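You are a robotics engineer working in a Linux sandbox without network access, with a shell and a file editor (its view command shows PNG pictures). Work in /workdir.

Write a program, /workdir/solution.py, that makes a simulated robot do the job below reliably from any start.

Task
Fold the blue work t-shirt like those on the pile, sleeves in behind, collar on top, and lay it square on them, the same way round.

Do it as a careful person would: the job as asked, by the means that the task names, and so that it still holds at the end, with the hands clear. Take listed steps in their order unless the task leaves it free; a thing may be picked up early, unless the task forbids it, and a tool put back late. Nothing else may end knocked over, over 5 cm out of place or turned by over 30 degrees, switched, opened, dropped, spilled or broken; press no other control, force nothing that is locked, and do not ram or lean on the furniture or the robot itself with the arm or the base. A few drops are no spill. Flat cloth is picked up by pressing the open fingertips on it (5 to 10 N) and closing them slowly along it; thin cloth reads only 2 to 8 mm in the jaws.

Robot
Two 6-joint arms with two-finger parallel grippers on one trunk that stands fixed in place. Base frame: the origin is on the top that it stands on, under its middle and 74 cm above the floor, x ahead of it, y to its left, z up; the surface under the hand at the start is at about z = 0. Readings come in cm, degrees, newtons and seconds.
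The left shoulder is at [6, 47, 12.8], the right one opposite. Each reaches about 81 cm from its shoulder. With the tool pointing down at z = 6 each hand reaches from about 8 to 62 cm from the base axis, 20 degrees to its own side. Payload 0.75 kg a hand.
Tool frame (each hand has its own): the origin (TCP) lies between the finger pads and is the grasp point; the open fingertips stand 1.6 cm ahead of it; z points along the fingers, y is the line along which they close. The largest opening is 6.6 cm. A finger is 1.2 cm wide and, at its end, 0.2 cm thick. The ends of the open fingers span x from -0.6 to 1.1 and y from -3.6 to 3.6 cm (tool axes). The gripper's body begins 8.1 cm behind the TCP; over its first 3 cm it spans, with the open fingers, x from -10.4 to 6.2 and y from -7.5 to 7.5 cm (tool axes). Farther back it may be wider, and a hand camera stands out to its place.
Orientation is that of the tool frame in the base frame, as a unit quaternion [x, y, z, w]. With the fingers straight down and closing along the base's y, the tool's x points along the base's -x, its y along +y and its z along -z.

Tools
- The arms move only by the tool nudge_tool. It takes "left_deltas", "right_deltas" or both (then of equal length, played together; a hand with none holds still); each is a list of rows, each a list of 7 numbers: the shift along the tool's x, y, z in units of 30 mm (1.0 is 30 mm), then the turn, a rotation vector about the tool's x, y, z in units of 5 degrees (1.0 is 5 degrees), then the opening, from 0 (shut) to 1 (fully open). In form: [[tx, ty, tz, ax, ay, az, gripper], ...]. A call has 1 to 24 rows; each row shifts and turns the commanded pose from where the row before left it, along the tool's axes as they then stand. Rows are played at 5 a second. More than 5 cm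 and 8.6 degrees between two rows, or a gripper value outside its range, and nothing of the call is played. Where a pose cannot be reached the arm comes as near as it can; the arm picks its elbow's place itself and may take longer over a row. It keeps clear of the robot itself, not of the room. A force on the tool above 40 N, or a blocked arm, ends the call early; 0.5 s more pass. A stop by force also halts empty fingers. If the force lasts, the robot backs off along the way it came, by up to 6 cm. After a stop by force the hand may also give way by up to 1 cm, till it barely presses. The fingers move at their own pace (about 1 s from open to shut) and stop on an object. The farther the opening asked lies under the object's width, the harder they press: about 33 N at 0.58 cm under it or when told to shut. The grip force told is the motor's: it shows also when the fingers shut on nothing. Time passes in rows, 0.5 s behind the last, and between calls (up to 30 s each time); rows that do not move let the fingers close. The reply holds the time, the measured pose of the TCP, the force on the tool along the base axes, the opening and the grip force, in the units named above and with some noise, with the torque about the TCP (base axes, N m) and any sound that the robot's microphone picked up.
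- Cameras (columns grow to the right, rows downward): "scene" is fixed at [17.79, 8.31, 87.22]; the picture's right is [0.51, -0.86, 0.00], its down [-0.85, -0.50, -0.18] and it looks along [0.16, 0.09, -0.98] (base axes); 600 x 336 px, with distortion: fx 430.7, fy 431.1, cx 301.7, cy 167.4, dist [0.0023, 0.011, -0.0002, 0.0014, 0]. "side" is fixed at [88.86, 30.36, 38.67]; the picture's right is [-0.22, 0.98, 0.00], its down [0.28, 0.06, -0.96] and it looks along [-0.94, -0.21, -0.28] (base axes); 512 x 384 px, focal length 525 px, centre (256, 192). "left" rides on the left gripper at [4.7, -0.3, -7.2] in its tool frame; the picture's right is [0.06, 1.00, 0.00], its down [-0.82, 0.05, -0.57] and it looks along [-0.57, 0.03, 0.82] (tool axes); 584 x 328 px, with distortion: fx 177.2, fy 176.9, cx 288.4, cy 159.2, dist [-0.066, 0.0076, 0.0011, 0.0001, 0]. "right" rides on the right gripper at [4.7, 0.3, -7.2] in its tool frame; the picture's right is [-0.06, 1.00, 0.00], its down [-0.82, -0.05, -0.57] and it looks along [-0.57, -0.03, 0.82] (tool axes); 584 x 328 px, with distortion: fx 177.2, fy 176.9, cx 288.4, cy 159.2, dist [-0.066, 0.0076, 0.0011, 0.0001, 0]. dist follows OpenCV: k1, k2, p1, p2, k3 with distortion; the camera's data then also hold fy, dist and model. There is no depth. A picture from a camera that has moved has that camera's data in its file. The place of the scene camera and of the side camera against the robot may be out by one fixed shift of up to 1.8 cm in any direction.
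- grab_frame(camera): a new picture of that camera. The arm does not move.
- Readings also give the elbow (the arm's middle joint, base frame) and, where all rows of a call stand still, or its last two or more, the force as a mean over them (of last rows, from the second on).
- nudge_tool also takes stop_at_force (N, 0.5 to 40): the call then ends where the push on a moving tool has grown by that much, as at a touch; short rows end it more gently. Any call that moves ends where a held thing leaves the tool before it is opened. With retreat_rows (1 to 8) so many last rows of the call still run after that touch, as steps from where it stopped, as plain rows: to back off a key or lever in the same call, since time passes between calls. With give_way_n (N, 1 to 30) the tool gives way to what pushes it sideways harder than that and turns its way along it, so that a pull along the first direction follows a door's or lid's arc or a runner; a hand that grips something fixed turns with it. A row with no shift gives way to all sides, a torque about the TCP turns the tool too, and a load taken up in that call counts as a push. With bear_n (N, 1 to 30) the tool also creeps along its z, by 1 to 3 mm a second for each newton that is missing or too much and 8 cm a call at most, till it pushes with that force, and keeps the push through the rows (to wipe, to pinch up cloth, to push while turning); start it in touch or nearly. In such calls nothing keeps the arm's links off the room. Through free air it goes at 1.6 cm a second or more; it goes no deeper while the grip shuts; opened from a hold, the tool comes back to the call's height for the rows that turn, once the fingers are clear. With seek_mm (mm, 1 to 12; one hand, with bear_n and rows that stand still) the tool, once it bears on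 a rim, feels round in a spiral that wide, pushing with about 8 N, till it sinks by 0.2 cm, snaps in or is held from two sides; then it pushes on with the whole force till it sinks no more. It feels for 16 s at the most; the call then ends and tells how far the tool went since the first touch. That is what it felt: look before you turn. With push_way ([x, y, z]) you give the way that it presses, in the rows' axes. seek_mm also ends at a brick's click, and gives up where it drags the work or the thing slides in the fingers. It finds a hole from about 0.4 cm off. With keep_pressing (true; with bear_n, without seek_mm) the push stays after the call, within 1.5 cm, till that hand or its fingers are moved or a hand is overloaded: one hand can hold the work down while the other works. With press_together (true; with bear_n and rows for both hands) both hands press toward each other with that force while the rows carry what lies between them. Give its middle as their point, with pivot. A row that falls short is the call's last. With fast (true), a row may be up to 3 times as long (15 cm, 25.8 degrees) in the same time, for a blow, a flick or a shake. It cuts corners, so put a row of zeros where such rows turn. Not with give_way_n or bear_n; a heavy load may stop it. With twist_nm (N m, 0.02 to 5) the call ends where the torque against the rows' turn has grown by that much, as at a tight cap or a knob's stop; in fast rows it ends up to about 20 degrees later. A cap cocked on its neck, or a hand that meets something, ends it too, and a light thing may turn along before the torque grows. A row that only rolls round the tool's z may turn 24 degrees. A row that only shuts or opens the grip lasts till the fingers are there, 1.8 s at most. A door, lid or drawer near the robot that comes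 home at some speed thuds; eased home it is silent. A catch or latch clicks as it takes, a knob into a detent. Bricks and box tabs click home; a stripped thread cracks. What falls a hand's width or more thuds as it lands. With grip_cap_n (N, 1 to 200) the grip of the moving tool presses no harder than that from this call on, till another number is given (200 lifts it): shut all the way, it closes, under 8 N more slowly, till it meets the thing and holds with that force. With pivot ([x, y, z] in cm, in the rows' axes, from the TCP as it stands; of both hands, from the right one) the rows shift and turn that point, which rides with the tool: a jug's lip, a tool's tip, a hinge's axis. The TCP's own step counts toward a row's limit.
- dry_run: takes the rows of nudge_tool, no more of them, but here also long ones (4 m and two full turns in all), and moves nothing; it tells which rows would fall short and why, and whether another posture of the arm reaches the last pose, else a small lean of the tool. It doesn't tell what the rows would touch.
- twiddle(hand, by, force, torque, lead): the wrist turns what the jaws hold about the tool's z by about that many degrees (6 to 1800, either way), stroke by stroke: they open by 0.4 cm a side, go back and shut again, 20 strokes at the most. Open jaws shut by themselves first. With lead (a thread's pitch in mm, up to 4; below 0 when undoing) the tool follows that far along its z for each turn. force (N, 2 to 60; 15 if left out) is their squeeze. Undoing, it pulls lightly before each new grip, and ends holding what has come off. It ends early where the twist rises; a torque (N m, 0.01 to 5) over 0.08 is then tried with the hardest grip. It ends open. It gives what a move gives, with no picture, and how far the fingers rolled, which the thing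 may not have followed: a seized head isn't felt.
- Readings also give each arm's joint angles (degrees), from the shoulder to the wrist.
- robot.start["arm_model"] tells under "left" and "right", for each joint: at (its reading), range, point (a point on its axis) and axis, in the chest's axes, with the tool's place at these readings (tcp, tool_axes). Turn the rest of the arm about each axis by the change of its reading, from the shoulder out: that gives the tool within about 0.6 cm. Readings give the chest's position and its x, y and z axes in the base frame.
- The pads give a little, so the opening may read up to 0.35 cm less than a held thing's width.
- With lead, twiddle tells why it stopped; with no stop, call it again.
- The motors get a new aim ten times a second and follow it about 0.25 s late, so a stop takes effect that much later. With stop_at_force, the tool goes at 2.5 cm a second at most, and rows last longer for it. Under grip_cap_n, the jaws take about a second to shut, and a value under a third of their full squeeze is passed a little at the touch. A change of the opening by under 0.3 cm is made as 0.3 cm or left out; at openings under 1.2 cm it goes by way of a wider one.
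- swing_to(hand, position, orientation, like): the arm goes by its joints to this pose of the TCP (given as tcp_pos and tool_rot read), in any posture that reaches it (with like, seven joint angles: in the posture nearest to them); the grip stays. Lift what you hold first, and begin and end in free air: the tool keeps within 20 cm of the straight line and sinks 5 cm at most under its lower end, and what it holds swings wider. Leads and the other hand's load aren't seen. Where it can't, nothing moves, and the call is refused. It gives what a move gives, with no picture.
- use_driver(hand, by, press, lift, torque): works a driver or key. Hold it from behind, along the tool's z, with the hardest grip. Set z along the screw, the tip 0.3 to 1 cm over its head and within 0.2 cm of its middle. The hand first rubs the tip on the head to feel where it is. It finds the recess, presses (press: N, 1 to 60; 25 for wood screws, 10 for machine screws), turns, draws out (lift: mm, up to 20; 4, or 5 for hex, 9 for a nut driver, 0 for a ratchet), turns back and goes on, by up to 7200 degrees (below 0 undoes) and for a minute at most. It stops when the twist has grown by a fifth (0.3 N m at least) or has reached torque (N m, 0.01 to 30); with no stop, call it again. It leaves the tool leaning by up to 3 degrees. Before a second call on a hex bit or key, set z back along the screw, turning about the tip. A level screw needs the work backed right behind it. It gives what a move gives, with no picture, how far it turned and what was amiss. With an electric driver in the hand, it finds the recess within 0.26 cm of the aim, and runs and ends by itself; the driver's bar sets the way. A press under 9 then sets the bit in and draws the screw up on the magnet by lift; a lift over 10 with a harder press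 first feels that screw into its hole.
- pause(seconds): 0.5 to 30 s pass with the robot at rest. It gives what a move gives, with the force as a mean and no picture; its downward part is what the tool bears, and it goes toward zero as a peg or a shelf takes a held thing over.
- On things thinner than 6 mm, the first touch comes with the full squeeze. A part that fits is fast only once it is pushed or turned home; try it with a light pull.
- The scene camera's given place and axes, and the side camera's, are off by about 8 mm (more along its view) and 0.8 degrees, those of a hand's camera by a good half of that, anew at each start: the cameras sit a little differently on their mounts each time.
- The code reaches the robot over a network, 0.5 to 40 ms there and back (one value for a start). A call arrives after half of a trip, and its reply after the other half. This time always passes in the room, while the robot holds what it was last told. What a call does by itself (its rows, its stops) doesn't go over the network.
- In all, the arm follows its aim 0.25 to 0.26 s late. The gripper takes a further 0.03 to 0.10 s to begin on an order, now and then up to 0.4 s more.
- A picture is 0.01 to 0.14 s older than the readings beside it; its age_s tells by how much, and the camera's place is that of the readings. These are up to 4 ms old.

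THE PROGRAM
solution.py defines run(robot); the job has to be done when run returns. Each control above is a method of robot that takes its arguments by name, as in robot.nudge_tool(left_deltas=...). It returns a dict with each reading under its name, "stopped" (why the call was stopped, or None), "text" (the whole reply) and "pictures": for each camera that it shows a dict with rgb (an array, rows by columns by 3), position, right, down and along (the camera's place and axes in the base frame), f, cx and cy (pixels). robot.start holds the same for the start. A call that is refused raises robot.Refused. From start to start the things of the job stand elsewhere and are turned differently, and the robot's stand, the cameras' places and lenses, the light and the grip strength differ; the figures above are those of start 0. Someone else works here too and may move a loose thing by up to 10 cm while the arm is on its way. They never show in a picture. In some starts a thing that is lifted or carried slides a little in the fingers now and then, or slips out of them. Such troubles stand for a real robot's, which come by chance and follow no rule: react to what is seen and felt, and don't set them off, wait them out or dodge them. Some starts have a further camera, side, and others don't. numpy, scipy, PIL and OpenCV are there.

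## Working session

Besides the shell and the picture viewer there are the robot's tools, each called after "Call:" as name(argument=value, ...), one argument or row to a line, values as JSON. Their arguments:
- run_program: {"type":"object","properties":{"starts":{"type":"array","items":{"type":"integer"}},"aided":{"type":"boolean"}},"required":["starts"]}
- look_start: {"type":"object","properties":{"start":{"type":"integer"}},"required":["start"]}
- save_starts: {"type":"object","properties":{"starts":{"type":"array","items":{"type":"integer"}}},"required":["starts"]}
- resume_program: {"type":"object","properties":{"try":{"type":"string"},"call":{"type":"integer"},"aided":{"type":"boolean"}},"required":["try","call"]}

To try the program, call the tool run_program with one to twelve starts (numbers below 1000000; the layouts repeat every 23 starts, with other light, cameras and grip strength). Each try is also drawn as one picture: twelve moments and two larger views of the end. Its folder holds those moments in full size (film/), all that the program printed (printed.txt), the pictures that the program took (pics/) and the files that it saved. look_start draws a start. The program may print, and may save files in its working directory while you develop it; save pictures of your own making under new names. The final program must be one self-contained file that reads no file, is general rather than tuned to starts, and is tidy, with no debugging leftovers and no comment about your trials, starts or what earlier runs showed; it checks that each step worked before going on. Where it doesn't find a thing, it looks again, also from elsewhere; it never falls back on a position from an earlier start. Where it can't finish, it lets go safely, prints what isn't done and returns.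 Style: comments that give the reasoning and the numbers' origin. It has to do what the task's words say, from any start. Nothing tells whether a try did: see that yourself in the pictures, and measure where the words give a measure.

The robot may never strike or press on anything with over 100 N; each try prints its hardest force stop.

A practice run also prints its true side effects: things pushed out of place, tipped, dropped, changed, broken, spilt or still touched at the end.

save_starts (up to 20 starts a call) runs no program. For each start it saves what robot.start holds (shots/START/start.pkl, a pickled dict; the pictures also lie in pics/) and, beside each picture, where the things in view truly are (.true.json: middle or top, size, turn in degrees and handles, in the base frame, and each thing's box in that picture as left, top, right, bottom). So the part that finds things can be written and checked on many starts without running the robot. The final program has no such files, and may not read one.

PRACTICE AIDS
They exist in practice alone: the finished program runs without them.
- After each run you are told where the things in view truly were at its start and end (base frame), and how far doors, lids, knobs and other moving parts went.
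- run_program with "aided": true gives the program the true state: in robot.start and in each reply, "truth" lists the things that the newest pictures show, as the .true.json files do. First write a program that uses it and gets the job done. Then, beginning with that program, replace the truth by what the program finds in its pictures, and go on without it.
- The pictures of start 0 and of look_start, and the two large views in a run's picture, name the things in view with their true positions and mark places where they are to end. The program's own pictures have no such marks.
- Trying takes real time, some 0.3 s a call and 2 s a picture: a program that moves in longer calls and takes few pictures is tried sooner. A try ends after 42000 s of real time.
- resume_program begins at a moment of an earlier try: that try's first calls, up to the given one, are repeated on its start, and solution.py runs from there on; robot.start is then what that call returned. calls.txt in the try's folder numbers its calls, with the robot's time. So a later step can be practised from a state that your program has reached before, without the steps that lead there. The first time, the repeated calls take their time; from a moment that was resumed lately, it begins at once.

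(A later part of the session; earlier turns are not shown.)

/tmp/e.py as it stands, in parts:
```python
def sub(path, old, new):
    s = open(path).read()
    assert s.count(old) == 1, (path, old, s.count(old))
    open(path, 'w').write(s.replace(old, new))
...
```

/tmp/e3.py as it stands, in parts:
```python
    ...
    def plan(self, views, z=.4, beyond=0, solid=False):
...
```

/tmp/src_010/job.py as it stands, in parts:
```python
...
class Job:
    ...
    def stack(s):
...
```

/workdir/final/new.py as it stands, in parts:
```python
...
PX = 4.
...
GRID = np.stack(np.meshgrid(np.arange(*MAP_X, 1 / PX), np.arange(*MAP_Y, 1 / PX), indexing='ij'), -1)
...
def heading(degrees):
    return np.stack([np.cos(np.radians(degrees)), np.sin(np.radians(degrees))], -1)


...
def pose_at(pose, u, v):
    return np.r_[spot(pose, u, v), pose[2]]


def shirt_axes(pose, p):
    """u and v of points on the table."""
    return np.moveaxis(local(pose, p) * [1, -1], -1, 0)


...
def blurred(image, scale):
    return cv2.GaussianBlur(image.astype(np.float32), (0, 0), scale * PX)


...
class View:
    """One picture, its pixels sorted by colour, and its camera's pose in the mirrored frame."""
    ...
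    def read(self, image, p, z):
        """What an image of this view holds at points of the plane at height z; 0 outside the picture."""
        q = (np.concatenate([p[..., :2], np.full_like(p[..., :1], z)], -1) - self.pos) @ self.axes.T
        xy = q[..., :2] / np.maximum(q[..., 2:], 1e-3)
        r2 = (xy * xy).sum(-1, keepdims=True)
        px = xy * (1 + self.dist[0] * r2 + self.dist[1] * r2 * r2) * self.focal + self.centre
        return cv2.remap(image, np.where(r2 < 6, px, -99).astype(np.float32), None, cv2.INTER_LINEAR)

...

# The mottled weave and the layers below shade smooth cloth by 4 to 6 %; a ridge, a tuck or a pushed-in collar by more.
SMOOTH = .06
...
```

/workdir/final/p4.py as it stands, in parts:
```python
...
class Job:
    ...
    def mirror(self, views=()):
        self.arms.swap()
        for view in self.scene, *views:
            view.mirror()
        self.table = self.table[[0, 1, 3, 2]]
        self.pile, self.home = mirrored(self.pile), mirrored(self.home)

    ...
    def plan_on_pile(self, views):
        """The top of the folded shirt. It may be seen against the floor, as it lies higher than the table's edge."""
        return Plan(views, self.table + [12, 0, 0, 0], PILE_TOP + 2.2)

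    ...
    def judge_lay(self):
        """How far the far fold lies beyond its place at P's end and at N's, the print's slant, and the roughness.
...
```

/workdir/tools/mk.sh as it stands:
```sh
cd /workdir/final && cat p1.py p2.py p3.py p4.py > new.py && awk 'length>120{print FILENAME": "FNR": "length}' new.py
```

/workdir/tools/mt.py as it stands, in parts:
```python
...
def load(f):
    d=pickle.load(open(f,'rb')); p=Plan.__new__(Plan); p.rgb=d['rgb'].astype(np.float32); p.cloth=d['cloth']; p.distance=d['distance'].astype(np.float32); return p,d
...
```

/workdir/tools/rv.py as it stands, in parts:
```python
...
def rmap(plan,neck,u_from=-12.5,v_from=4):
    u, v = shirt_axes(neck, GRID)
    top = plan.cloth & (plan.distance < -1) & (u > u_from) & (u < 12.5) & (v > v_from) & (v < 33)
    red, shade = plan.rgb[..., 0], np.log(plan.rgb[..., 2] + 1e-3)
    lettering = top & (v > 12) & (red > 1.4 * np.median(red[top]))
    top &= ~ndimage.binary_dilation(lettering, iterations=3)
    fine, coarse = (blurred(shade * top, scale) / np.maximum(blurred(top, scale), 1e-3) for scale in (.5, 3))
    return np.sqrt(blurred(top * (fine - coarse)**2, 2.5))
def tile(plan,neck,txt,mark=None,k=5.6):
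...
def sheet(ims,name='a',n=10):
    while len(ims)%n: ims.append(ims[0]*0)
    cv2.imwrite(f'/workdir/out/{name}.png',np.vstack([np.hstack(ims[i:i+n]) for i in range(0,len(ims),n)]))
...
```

View /workdir/out/a.png

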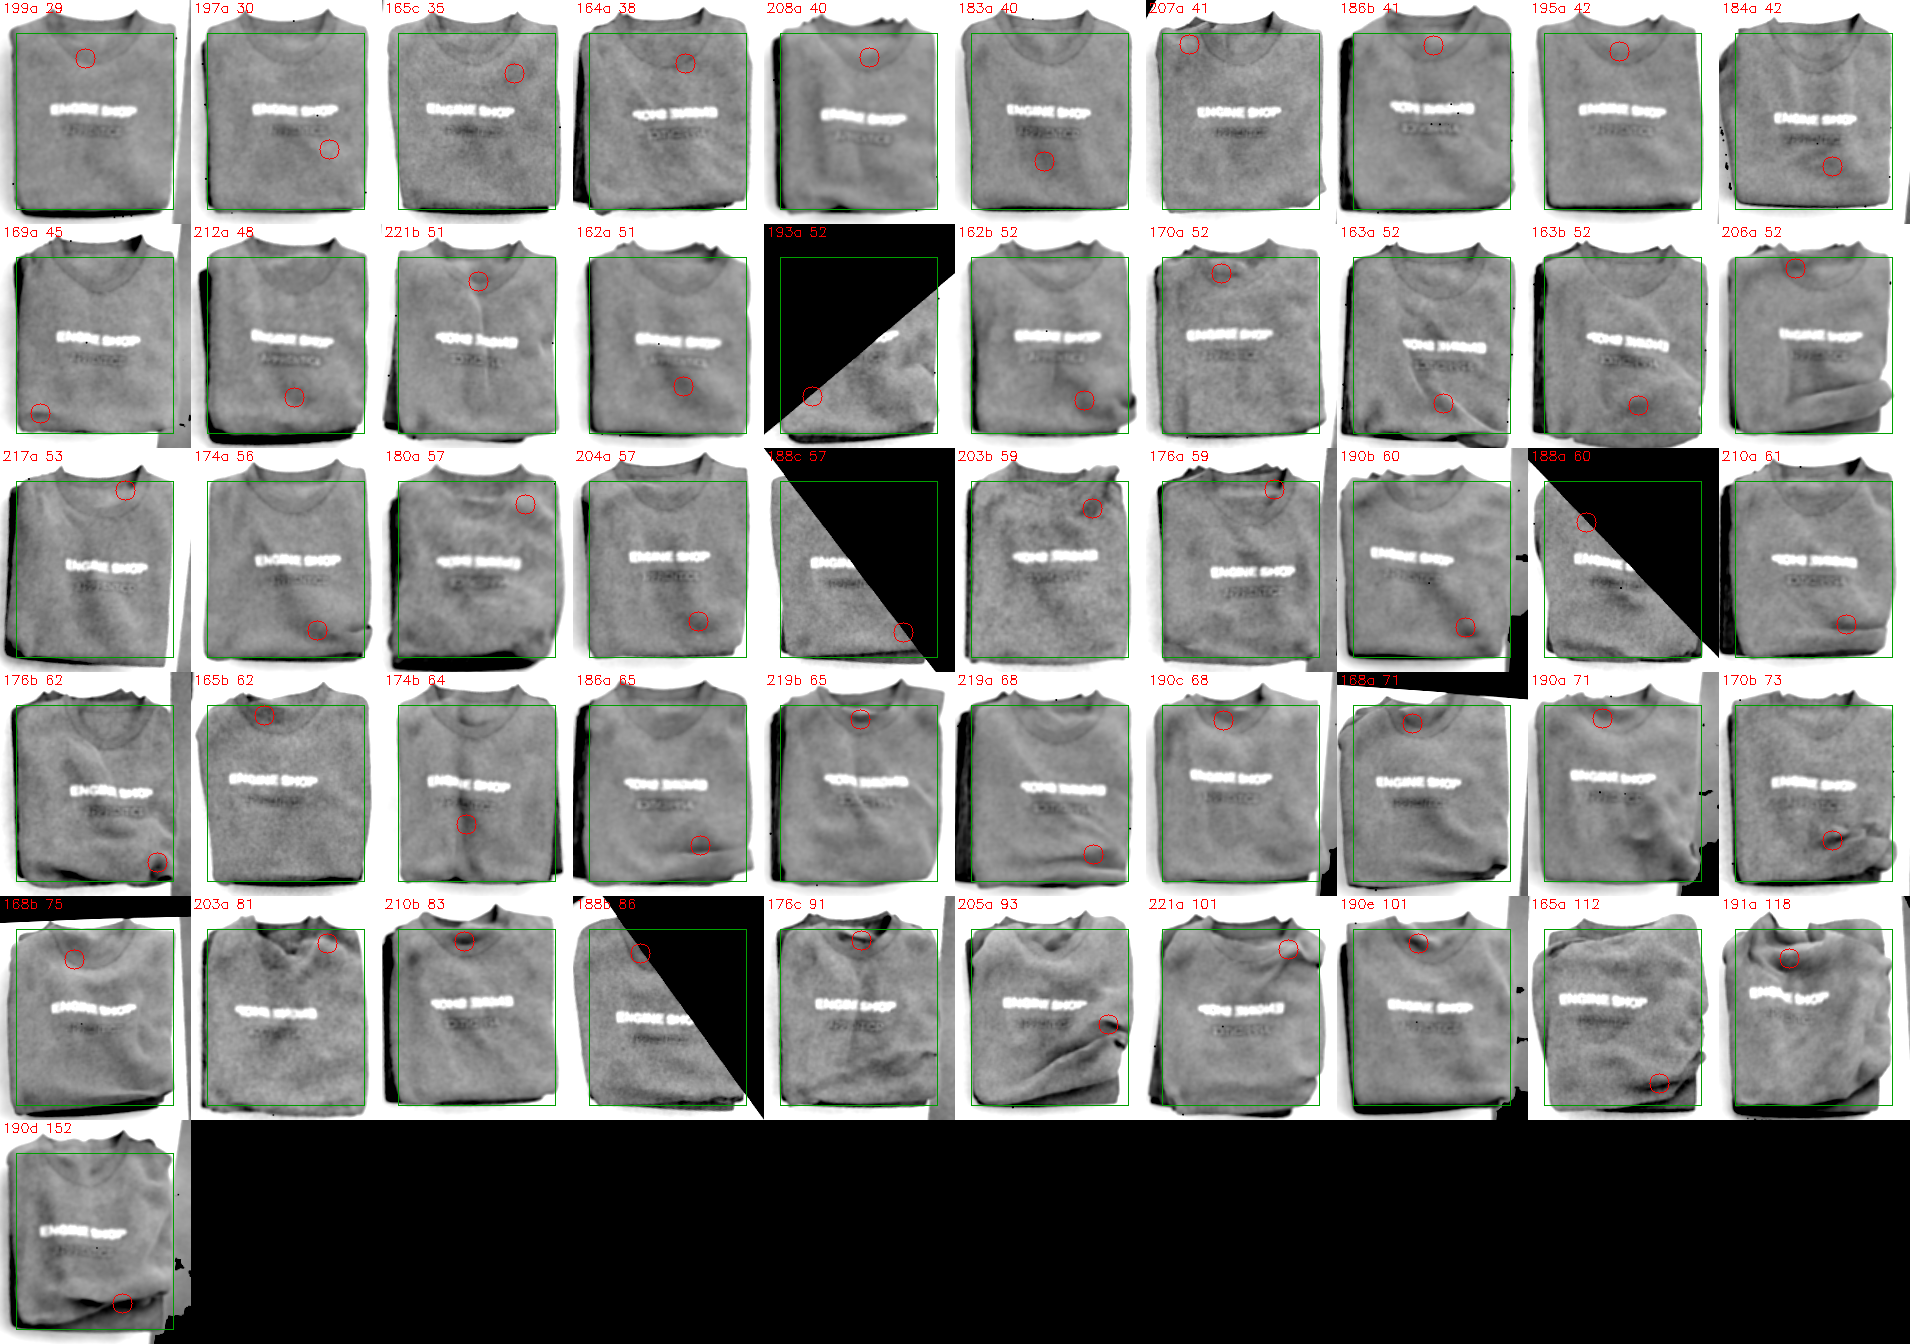

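```bash
cd /workdir/tools; cat > rw.py <<'EOF'
from rv import *
def lmap(plan,neck,u_from=-12.5,v_from=4,length=3.5,mode='edge'):
    u, v = shirt_axes(neck, GRID)
    top = ndimage.binary_erosion(plan.cloth, iterations=4) & (u > u_from) & (u < 12.5) & (v > v_from) & (v < 33)
    red, shade = plan.rgb[..., 0], np.log(plan.rgb[..., 2] + 1e-3)
    lettering = top & (v > 12) & (red > 1.4 * np.median(red[top]))
    top &= ~ndimage.binary_dilation(lettering, iterations=3)
    fine, coarse = (blurred(shade * top, scale) / np.maximum(blurred(top, scale), 1e-3) for scale in (.4, 1.5))
    slope=np.stack(np.gradient(fine,1/PX),-1)*top[...,None]
    o=np.stack(np.meshgrid(*[np.arange(-40,41)/PX]*2,indexing='ij'),-1); best=0
    for a in range(0,180,10):
        k=np.exp(-.5*((o@heading(a)/length)**2+(o@heading(a+90)/.25)**2)); k/=k.sum()
        src=slope@heading(a+90) if mode=='edge' else (fine-coarse)*top
        best=np.maximum(best,np.abs(cv2.filter2D(src.astype(np.float32),-1,k)))
    return best*np.where((np.abs(u)<9)&(v<10),.6,1)
if __name__=='__main__':
    o=[]
    for f in F:
        p=NS(**f['end']); m=lmap(p,f['neck']); m2=lmap(p,f['neck'],mode='r'); r=rmap(p,f['neck']); u,v=shirt_axes(f['neck'],GRID); r=r*np.where((np.abs(u)<9)&(v<10),.6,1)
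        o.append((m.max(),tile(p,f['neck'],f"{f['tag']} {1e3*m.max():.0f} {1e3*m2.max():.0f} r{1e3*r.max():.0f}",GRID[np.unravel_index(m.argmax(),m.shape)])))
    sheet([x[1] for x in sorted(o,key=lambda x:x[0])])
EOF
time python rw.py
```

```text
real	0m27.261s
user	0m26.928s
sys	0m0.520s
```

View /workdir/out/a.png

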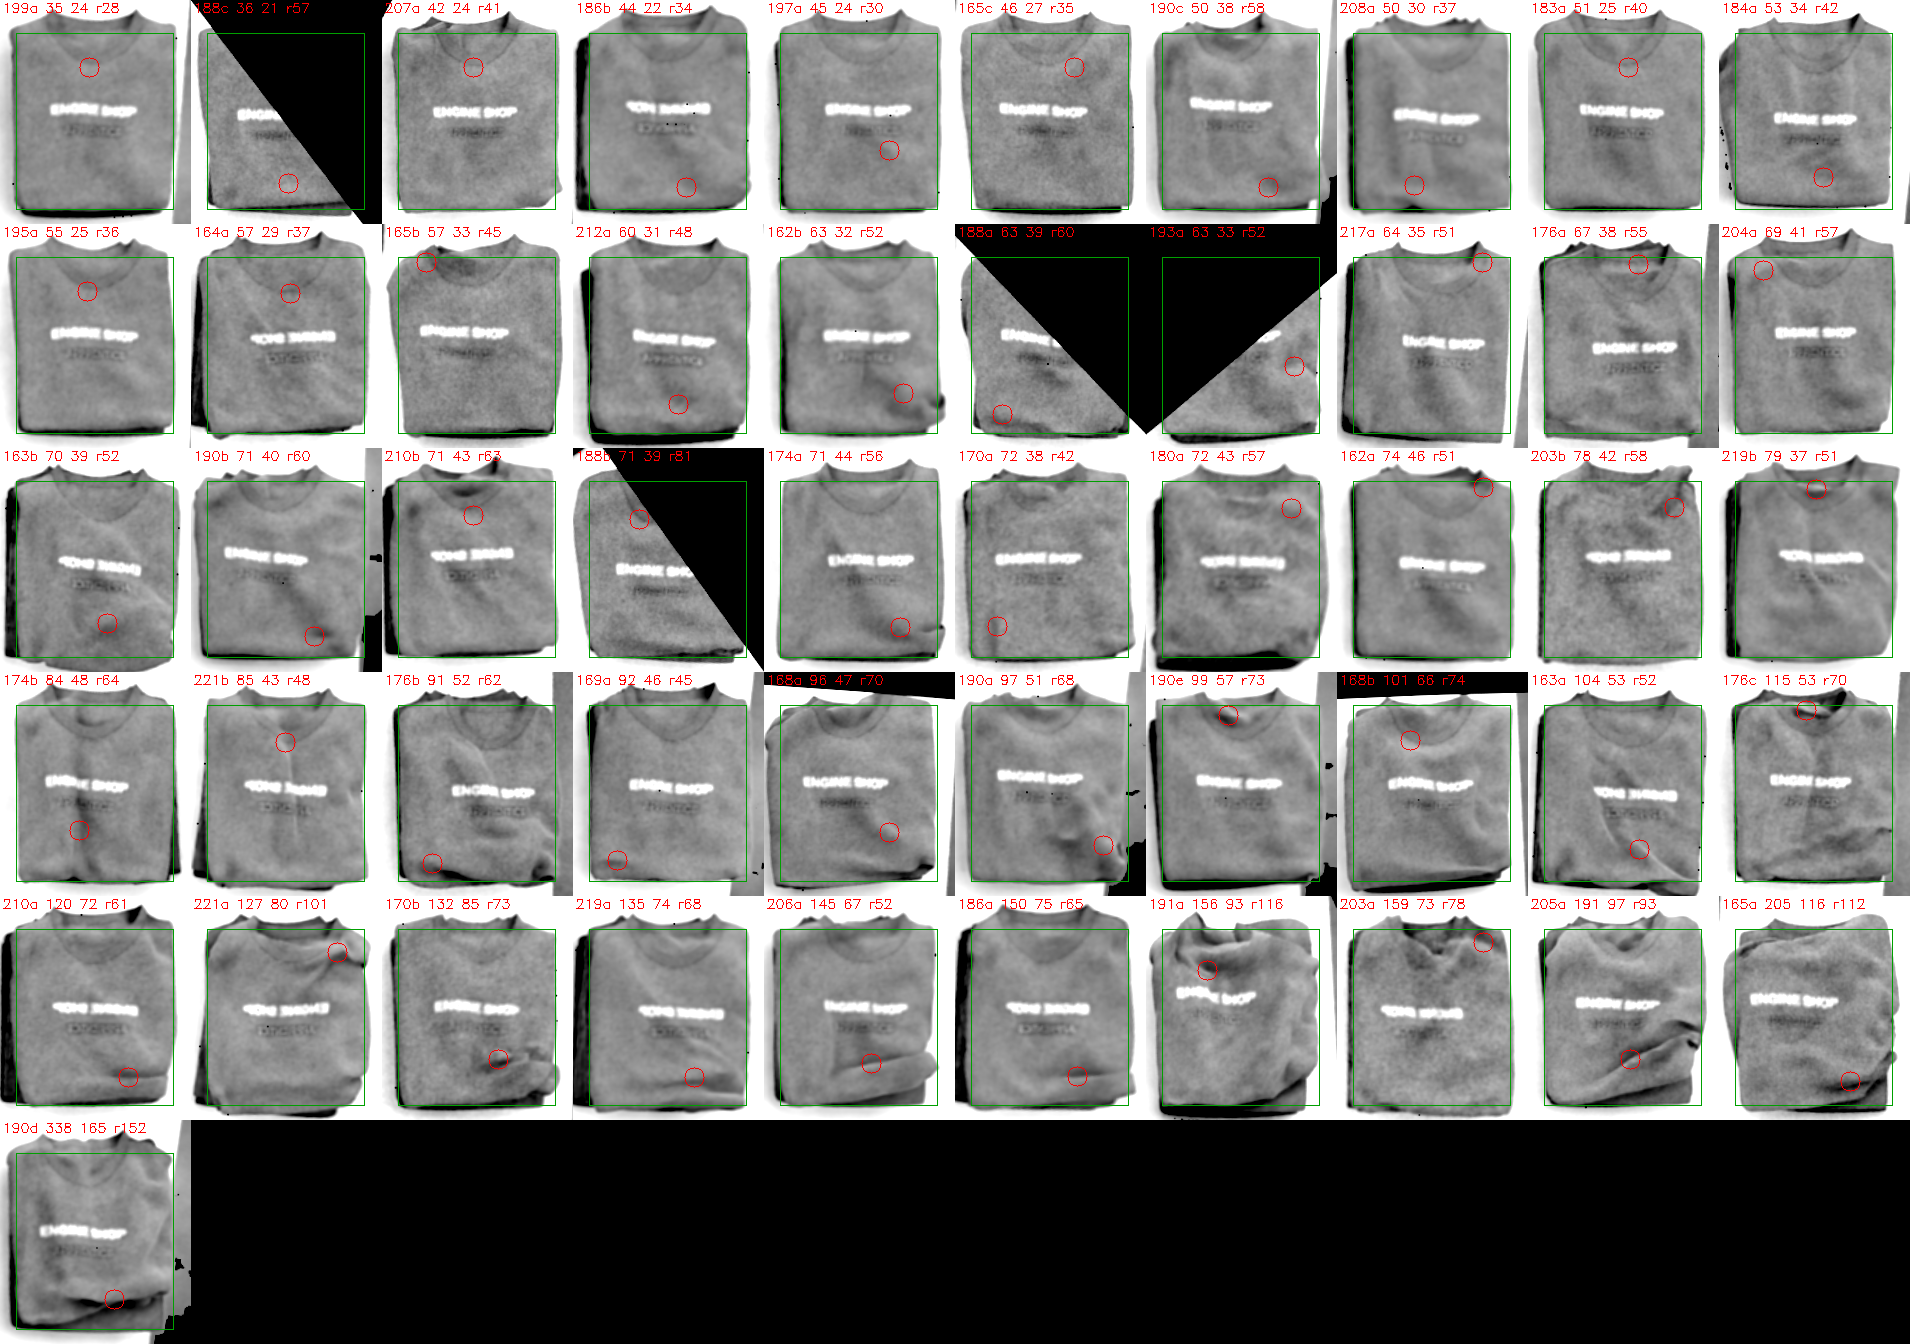

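```bash
cd /workdir; cat > /tmp/e4.py <<'EOF'
exec(open('/tmp/e.py').read().split("sub(p3,")[0])
s=open(p3).read()
s=s[:s.index("# The mottled weave and the layers below")]+'''# The mottled weave and the layers below shade smooth cloth by 4 to 9 % a cm; a ridge or a tuck by more.
SMOOTH = .09


def roughness(plan, neck, u_from, v_from):
    """The steepest change of shade, per cm, across any straight line on the folded shirt's top.

    Along a line of about 9 cm the weave's mottle evens out and a crease does not. An edge that lies more than the
    allowed 2.5 cm short of the pile's falls into this area, and so counts as well.
    """
    u, v = shirt_axes(neck, GRID)
    top = ndimage.binary_erosion(plan.cloth, iterations=4) & (u > u_from) & (u < 12.5) & (v > v_from) & (v < 33)
    if top.sum() < 100 * PX**2:
        return 0.
    red = plan.rgb[..., 0]
    lettering = top & (v > 12) & (red > 1.4 * np.median(red[top]))
    top &= ~ndimage.binary_dilation(lettering, iterations=3)
    shade = blurred(np.log(plan.rgb[..., 2] + 1e-3) * top, .4) / np.maximum(blurred(top, .4), 1e-3)
    slope = np.stack(np.gradient(shade, 1 / PX), -1) * top[..., None]
    offsets, steepest = np.moveaxis(np.mgrid[-40:41, -40:41], 0, -1) / PX, 0
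    for turn in range(0, 180, 10):
        along, across = heading(turn), heading(turn + 90)
        line = np.exp(-.5 * ((offsets @ along / 3.5)**2 + (offsets @ across / .25)**2))
        steepest = np.maximum(steepest, np.abs(cv2.filter2D(np.float32(slope @ across), -1, line / line.sum())))
    # The collar's hollow has some shade of its own, so it counts less.
    return (steepest * np.where((np.abs(u) < 9) & (v < 10), .6, 1)).max()
'''
open(p3,'w').write(s)
EOF
python /tmp/e4.py; sh tools/mk.sh; cd tools; cat > rx.py <<'EOF'
from rw import *
o=[]
for f in F:
    e=roughness(NS(**f['end']),f['neck'],-12.5,4); p=NS(**f['lay']); l=roughness(p,f['neck'],-6,9); m=lmap(p,f['neck'],-6,9)
    o.append((l,tile(p,f['neck'],f"{f['tag']} {1e3*l:.0f} o{1e3*rmap(p,f['neck'],-6,9).max():.0f} e{1e3*e:.0f}",GRID[np.unravel_index(m.argmax(),m.shape)])))
sheet([x[1] for x in sorted(o,key=lambda x:x[0])])
EOF
time python rx.py
```

```text
real	0m40.630s
user	0m40.292s
sys	0m0.504s
```

View /workdir/out/a.png

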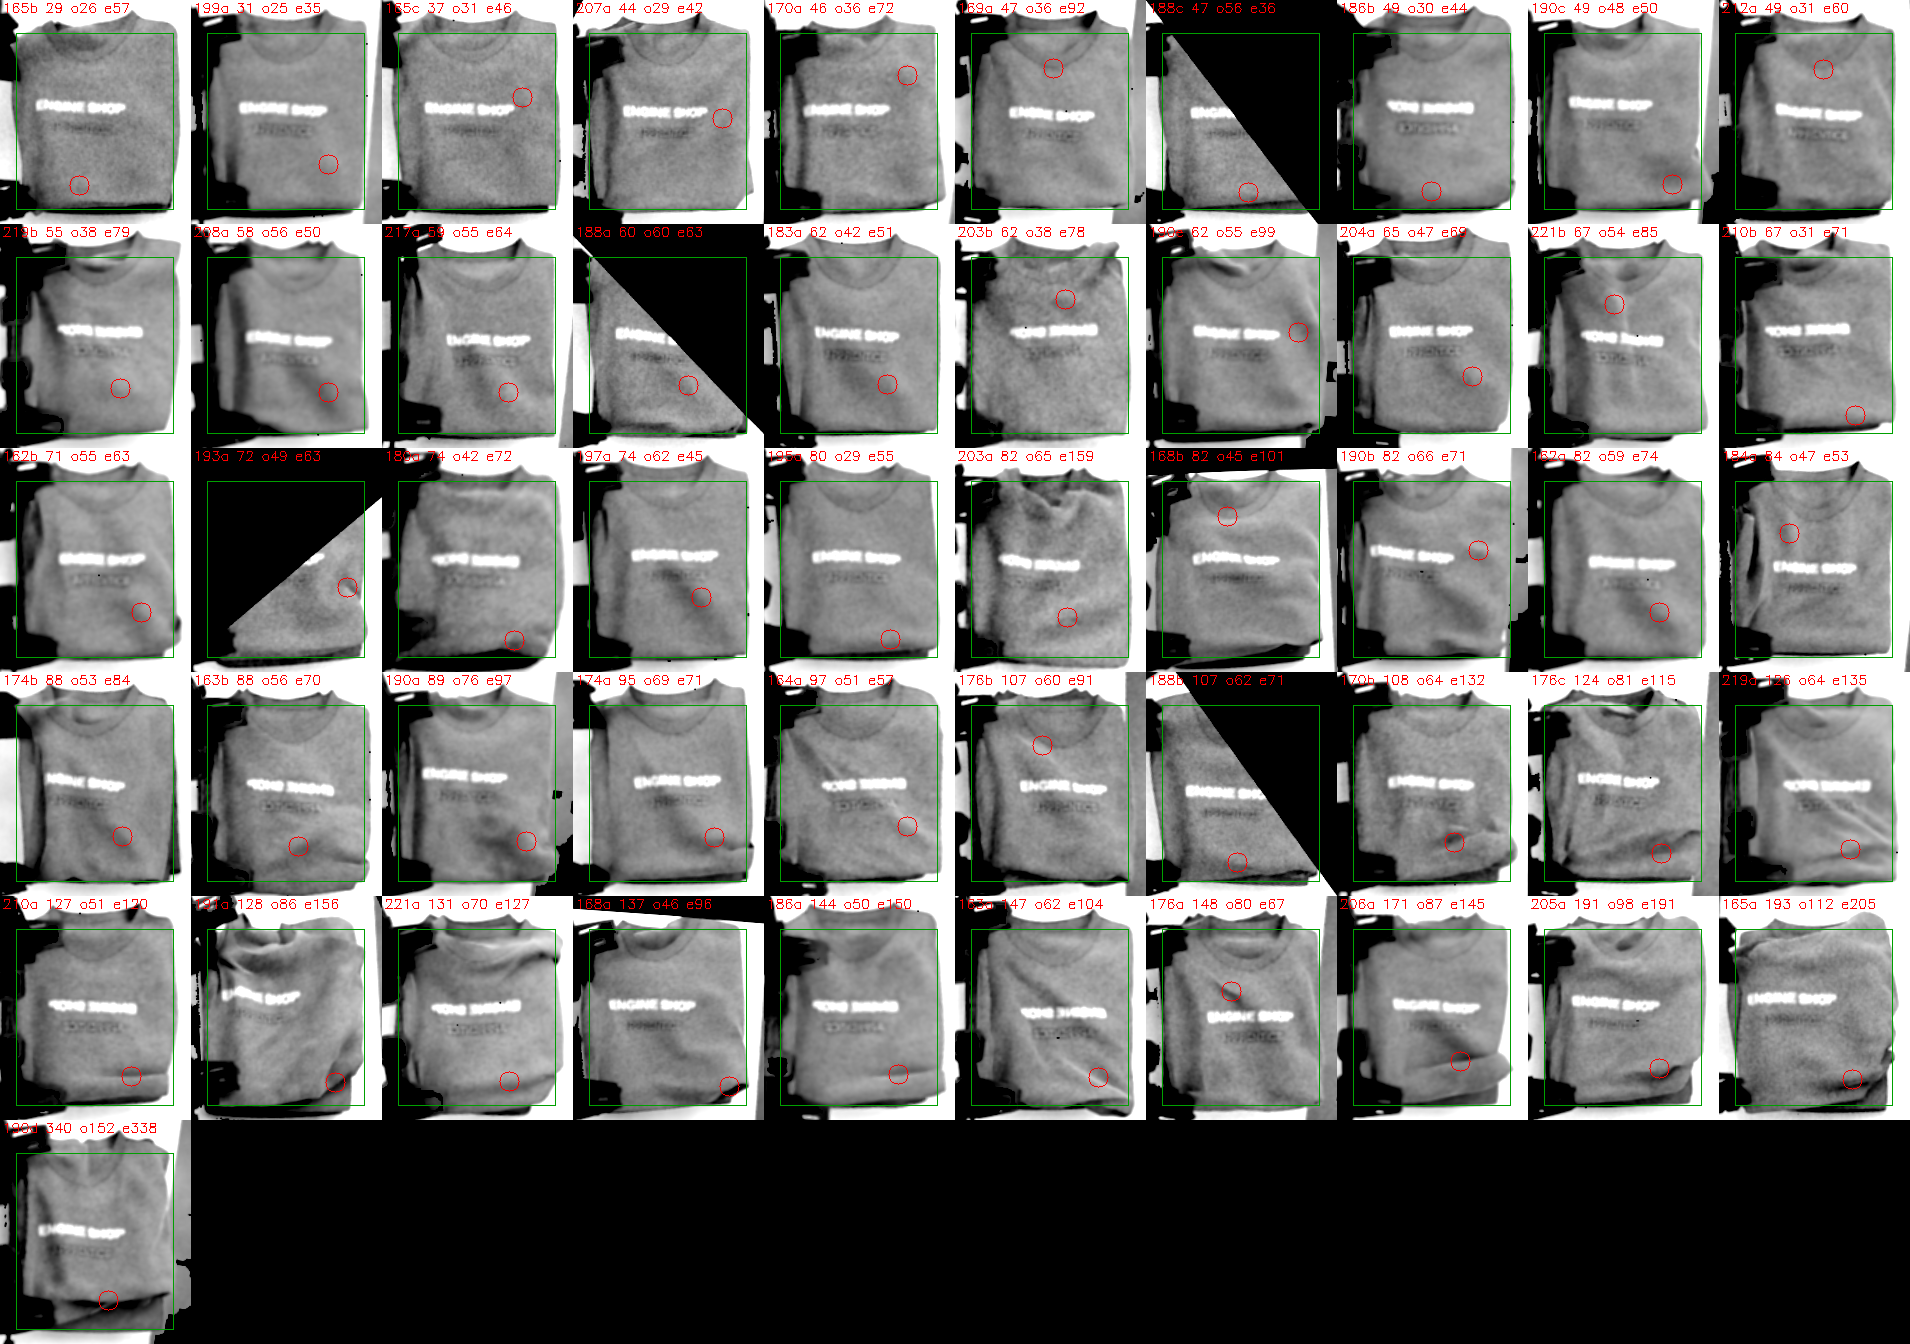

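```bash
cd /workdir/tools; cat > ry.py <<'EOF'
from rw import *
rows=[]
for run,tag in [x.split(':') for x in sys.argv[2:]]:
    st=tag[:-1]; D=pickle.load(open(f'/workdir/out/d{run}_{tag}.pkl','rb')); R=Run(run,st); s=D['s']
    J=Job.__new__(Job); J.table=R.table[[0,1,3,2]] if s<0 else R.table; J.neck=D['neck']; J.pile=D['pile']
    def V(k):
        v=View(pic(R.G[k]['f'][0]),1); v.pos,v.axes=R.sc.pos,R.sc.axes
        if s<0: v.mirror()
        return [v]
    p=J.plan(V(D['k']),.7); ims=[tile(p,pose_at(D['pose'],u,0),tag) for u in(-17,17)]
    for i in range(D['k']+1,D['j']):
        v=V(i); J.views=lambda h:v; b,sl,ro=J.judge_lay(); ims.append(tile(J.plan_on_pile(v),J.neck,f'{b[0]:.1f} {b[1]:.1f} s{sl:.0f} r{1e3*ro:.0f}'))
    while len(ims)<8: ims.append(ims[0]*0)
    rows+=ims[:8]
sheet(rows,sys.argv[1],8)
EOF
(python ry.py b 036:221a 035:186a 035:190d 035:190a 036:217a 036:208a 036:212a &); python ry.py a 036:205a 036:206a 036:210a 036:219a 036:219b 036:221b 036:210b; sleep 3
```

```text
(no output)
```

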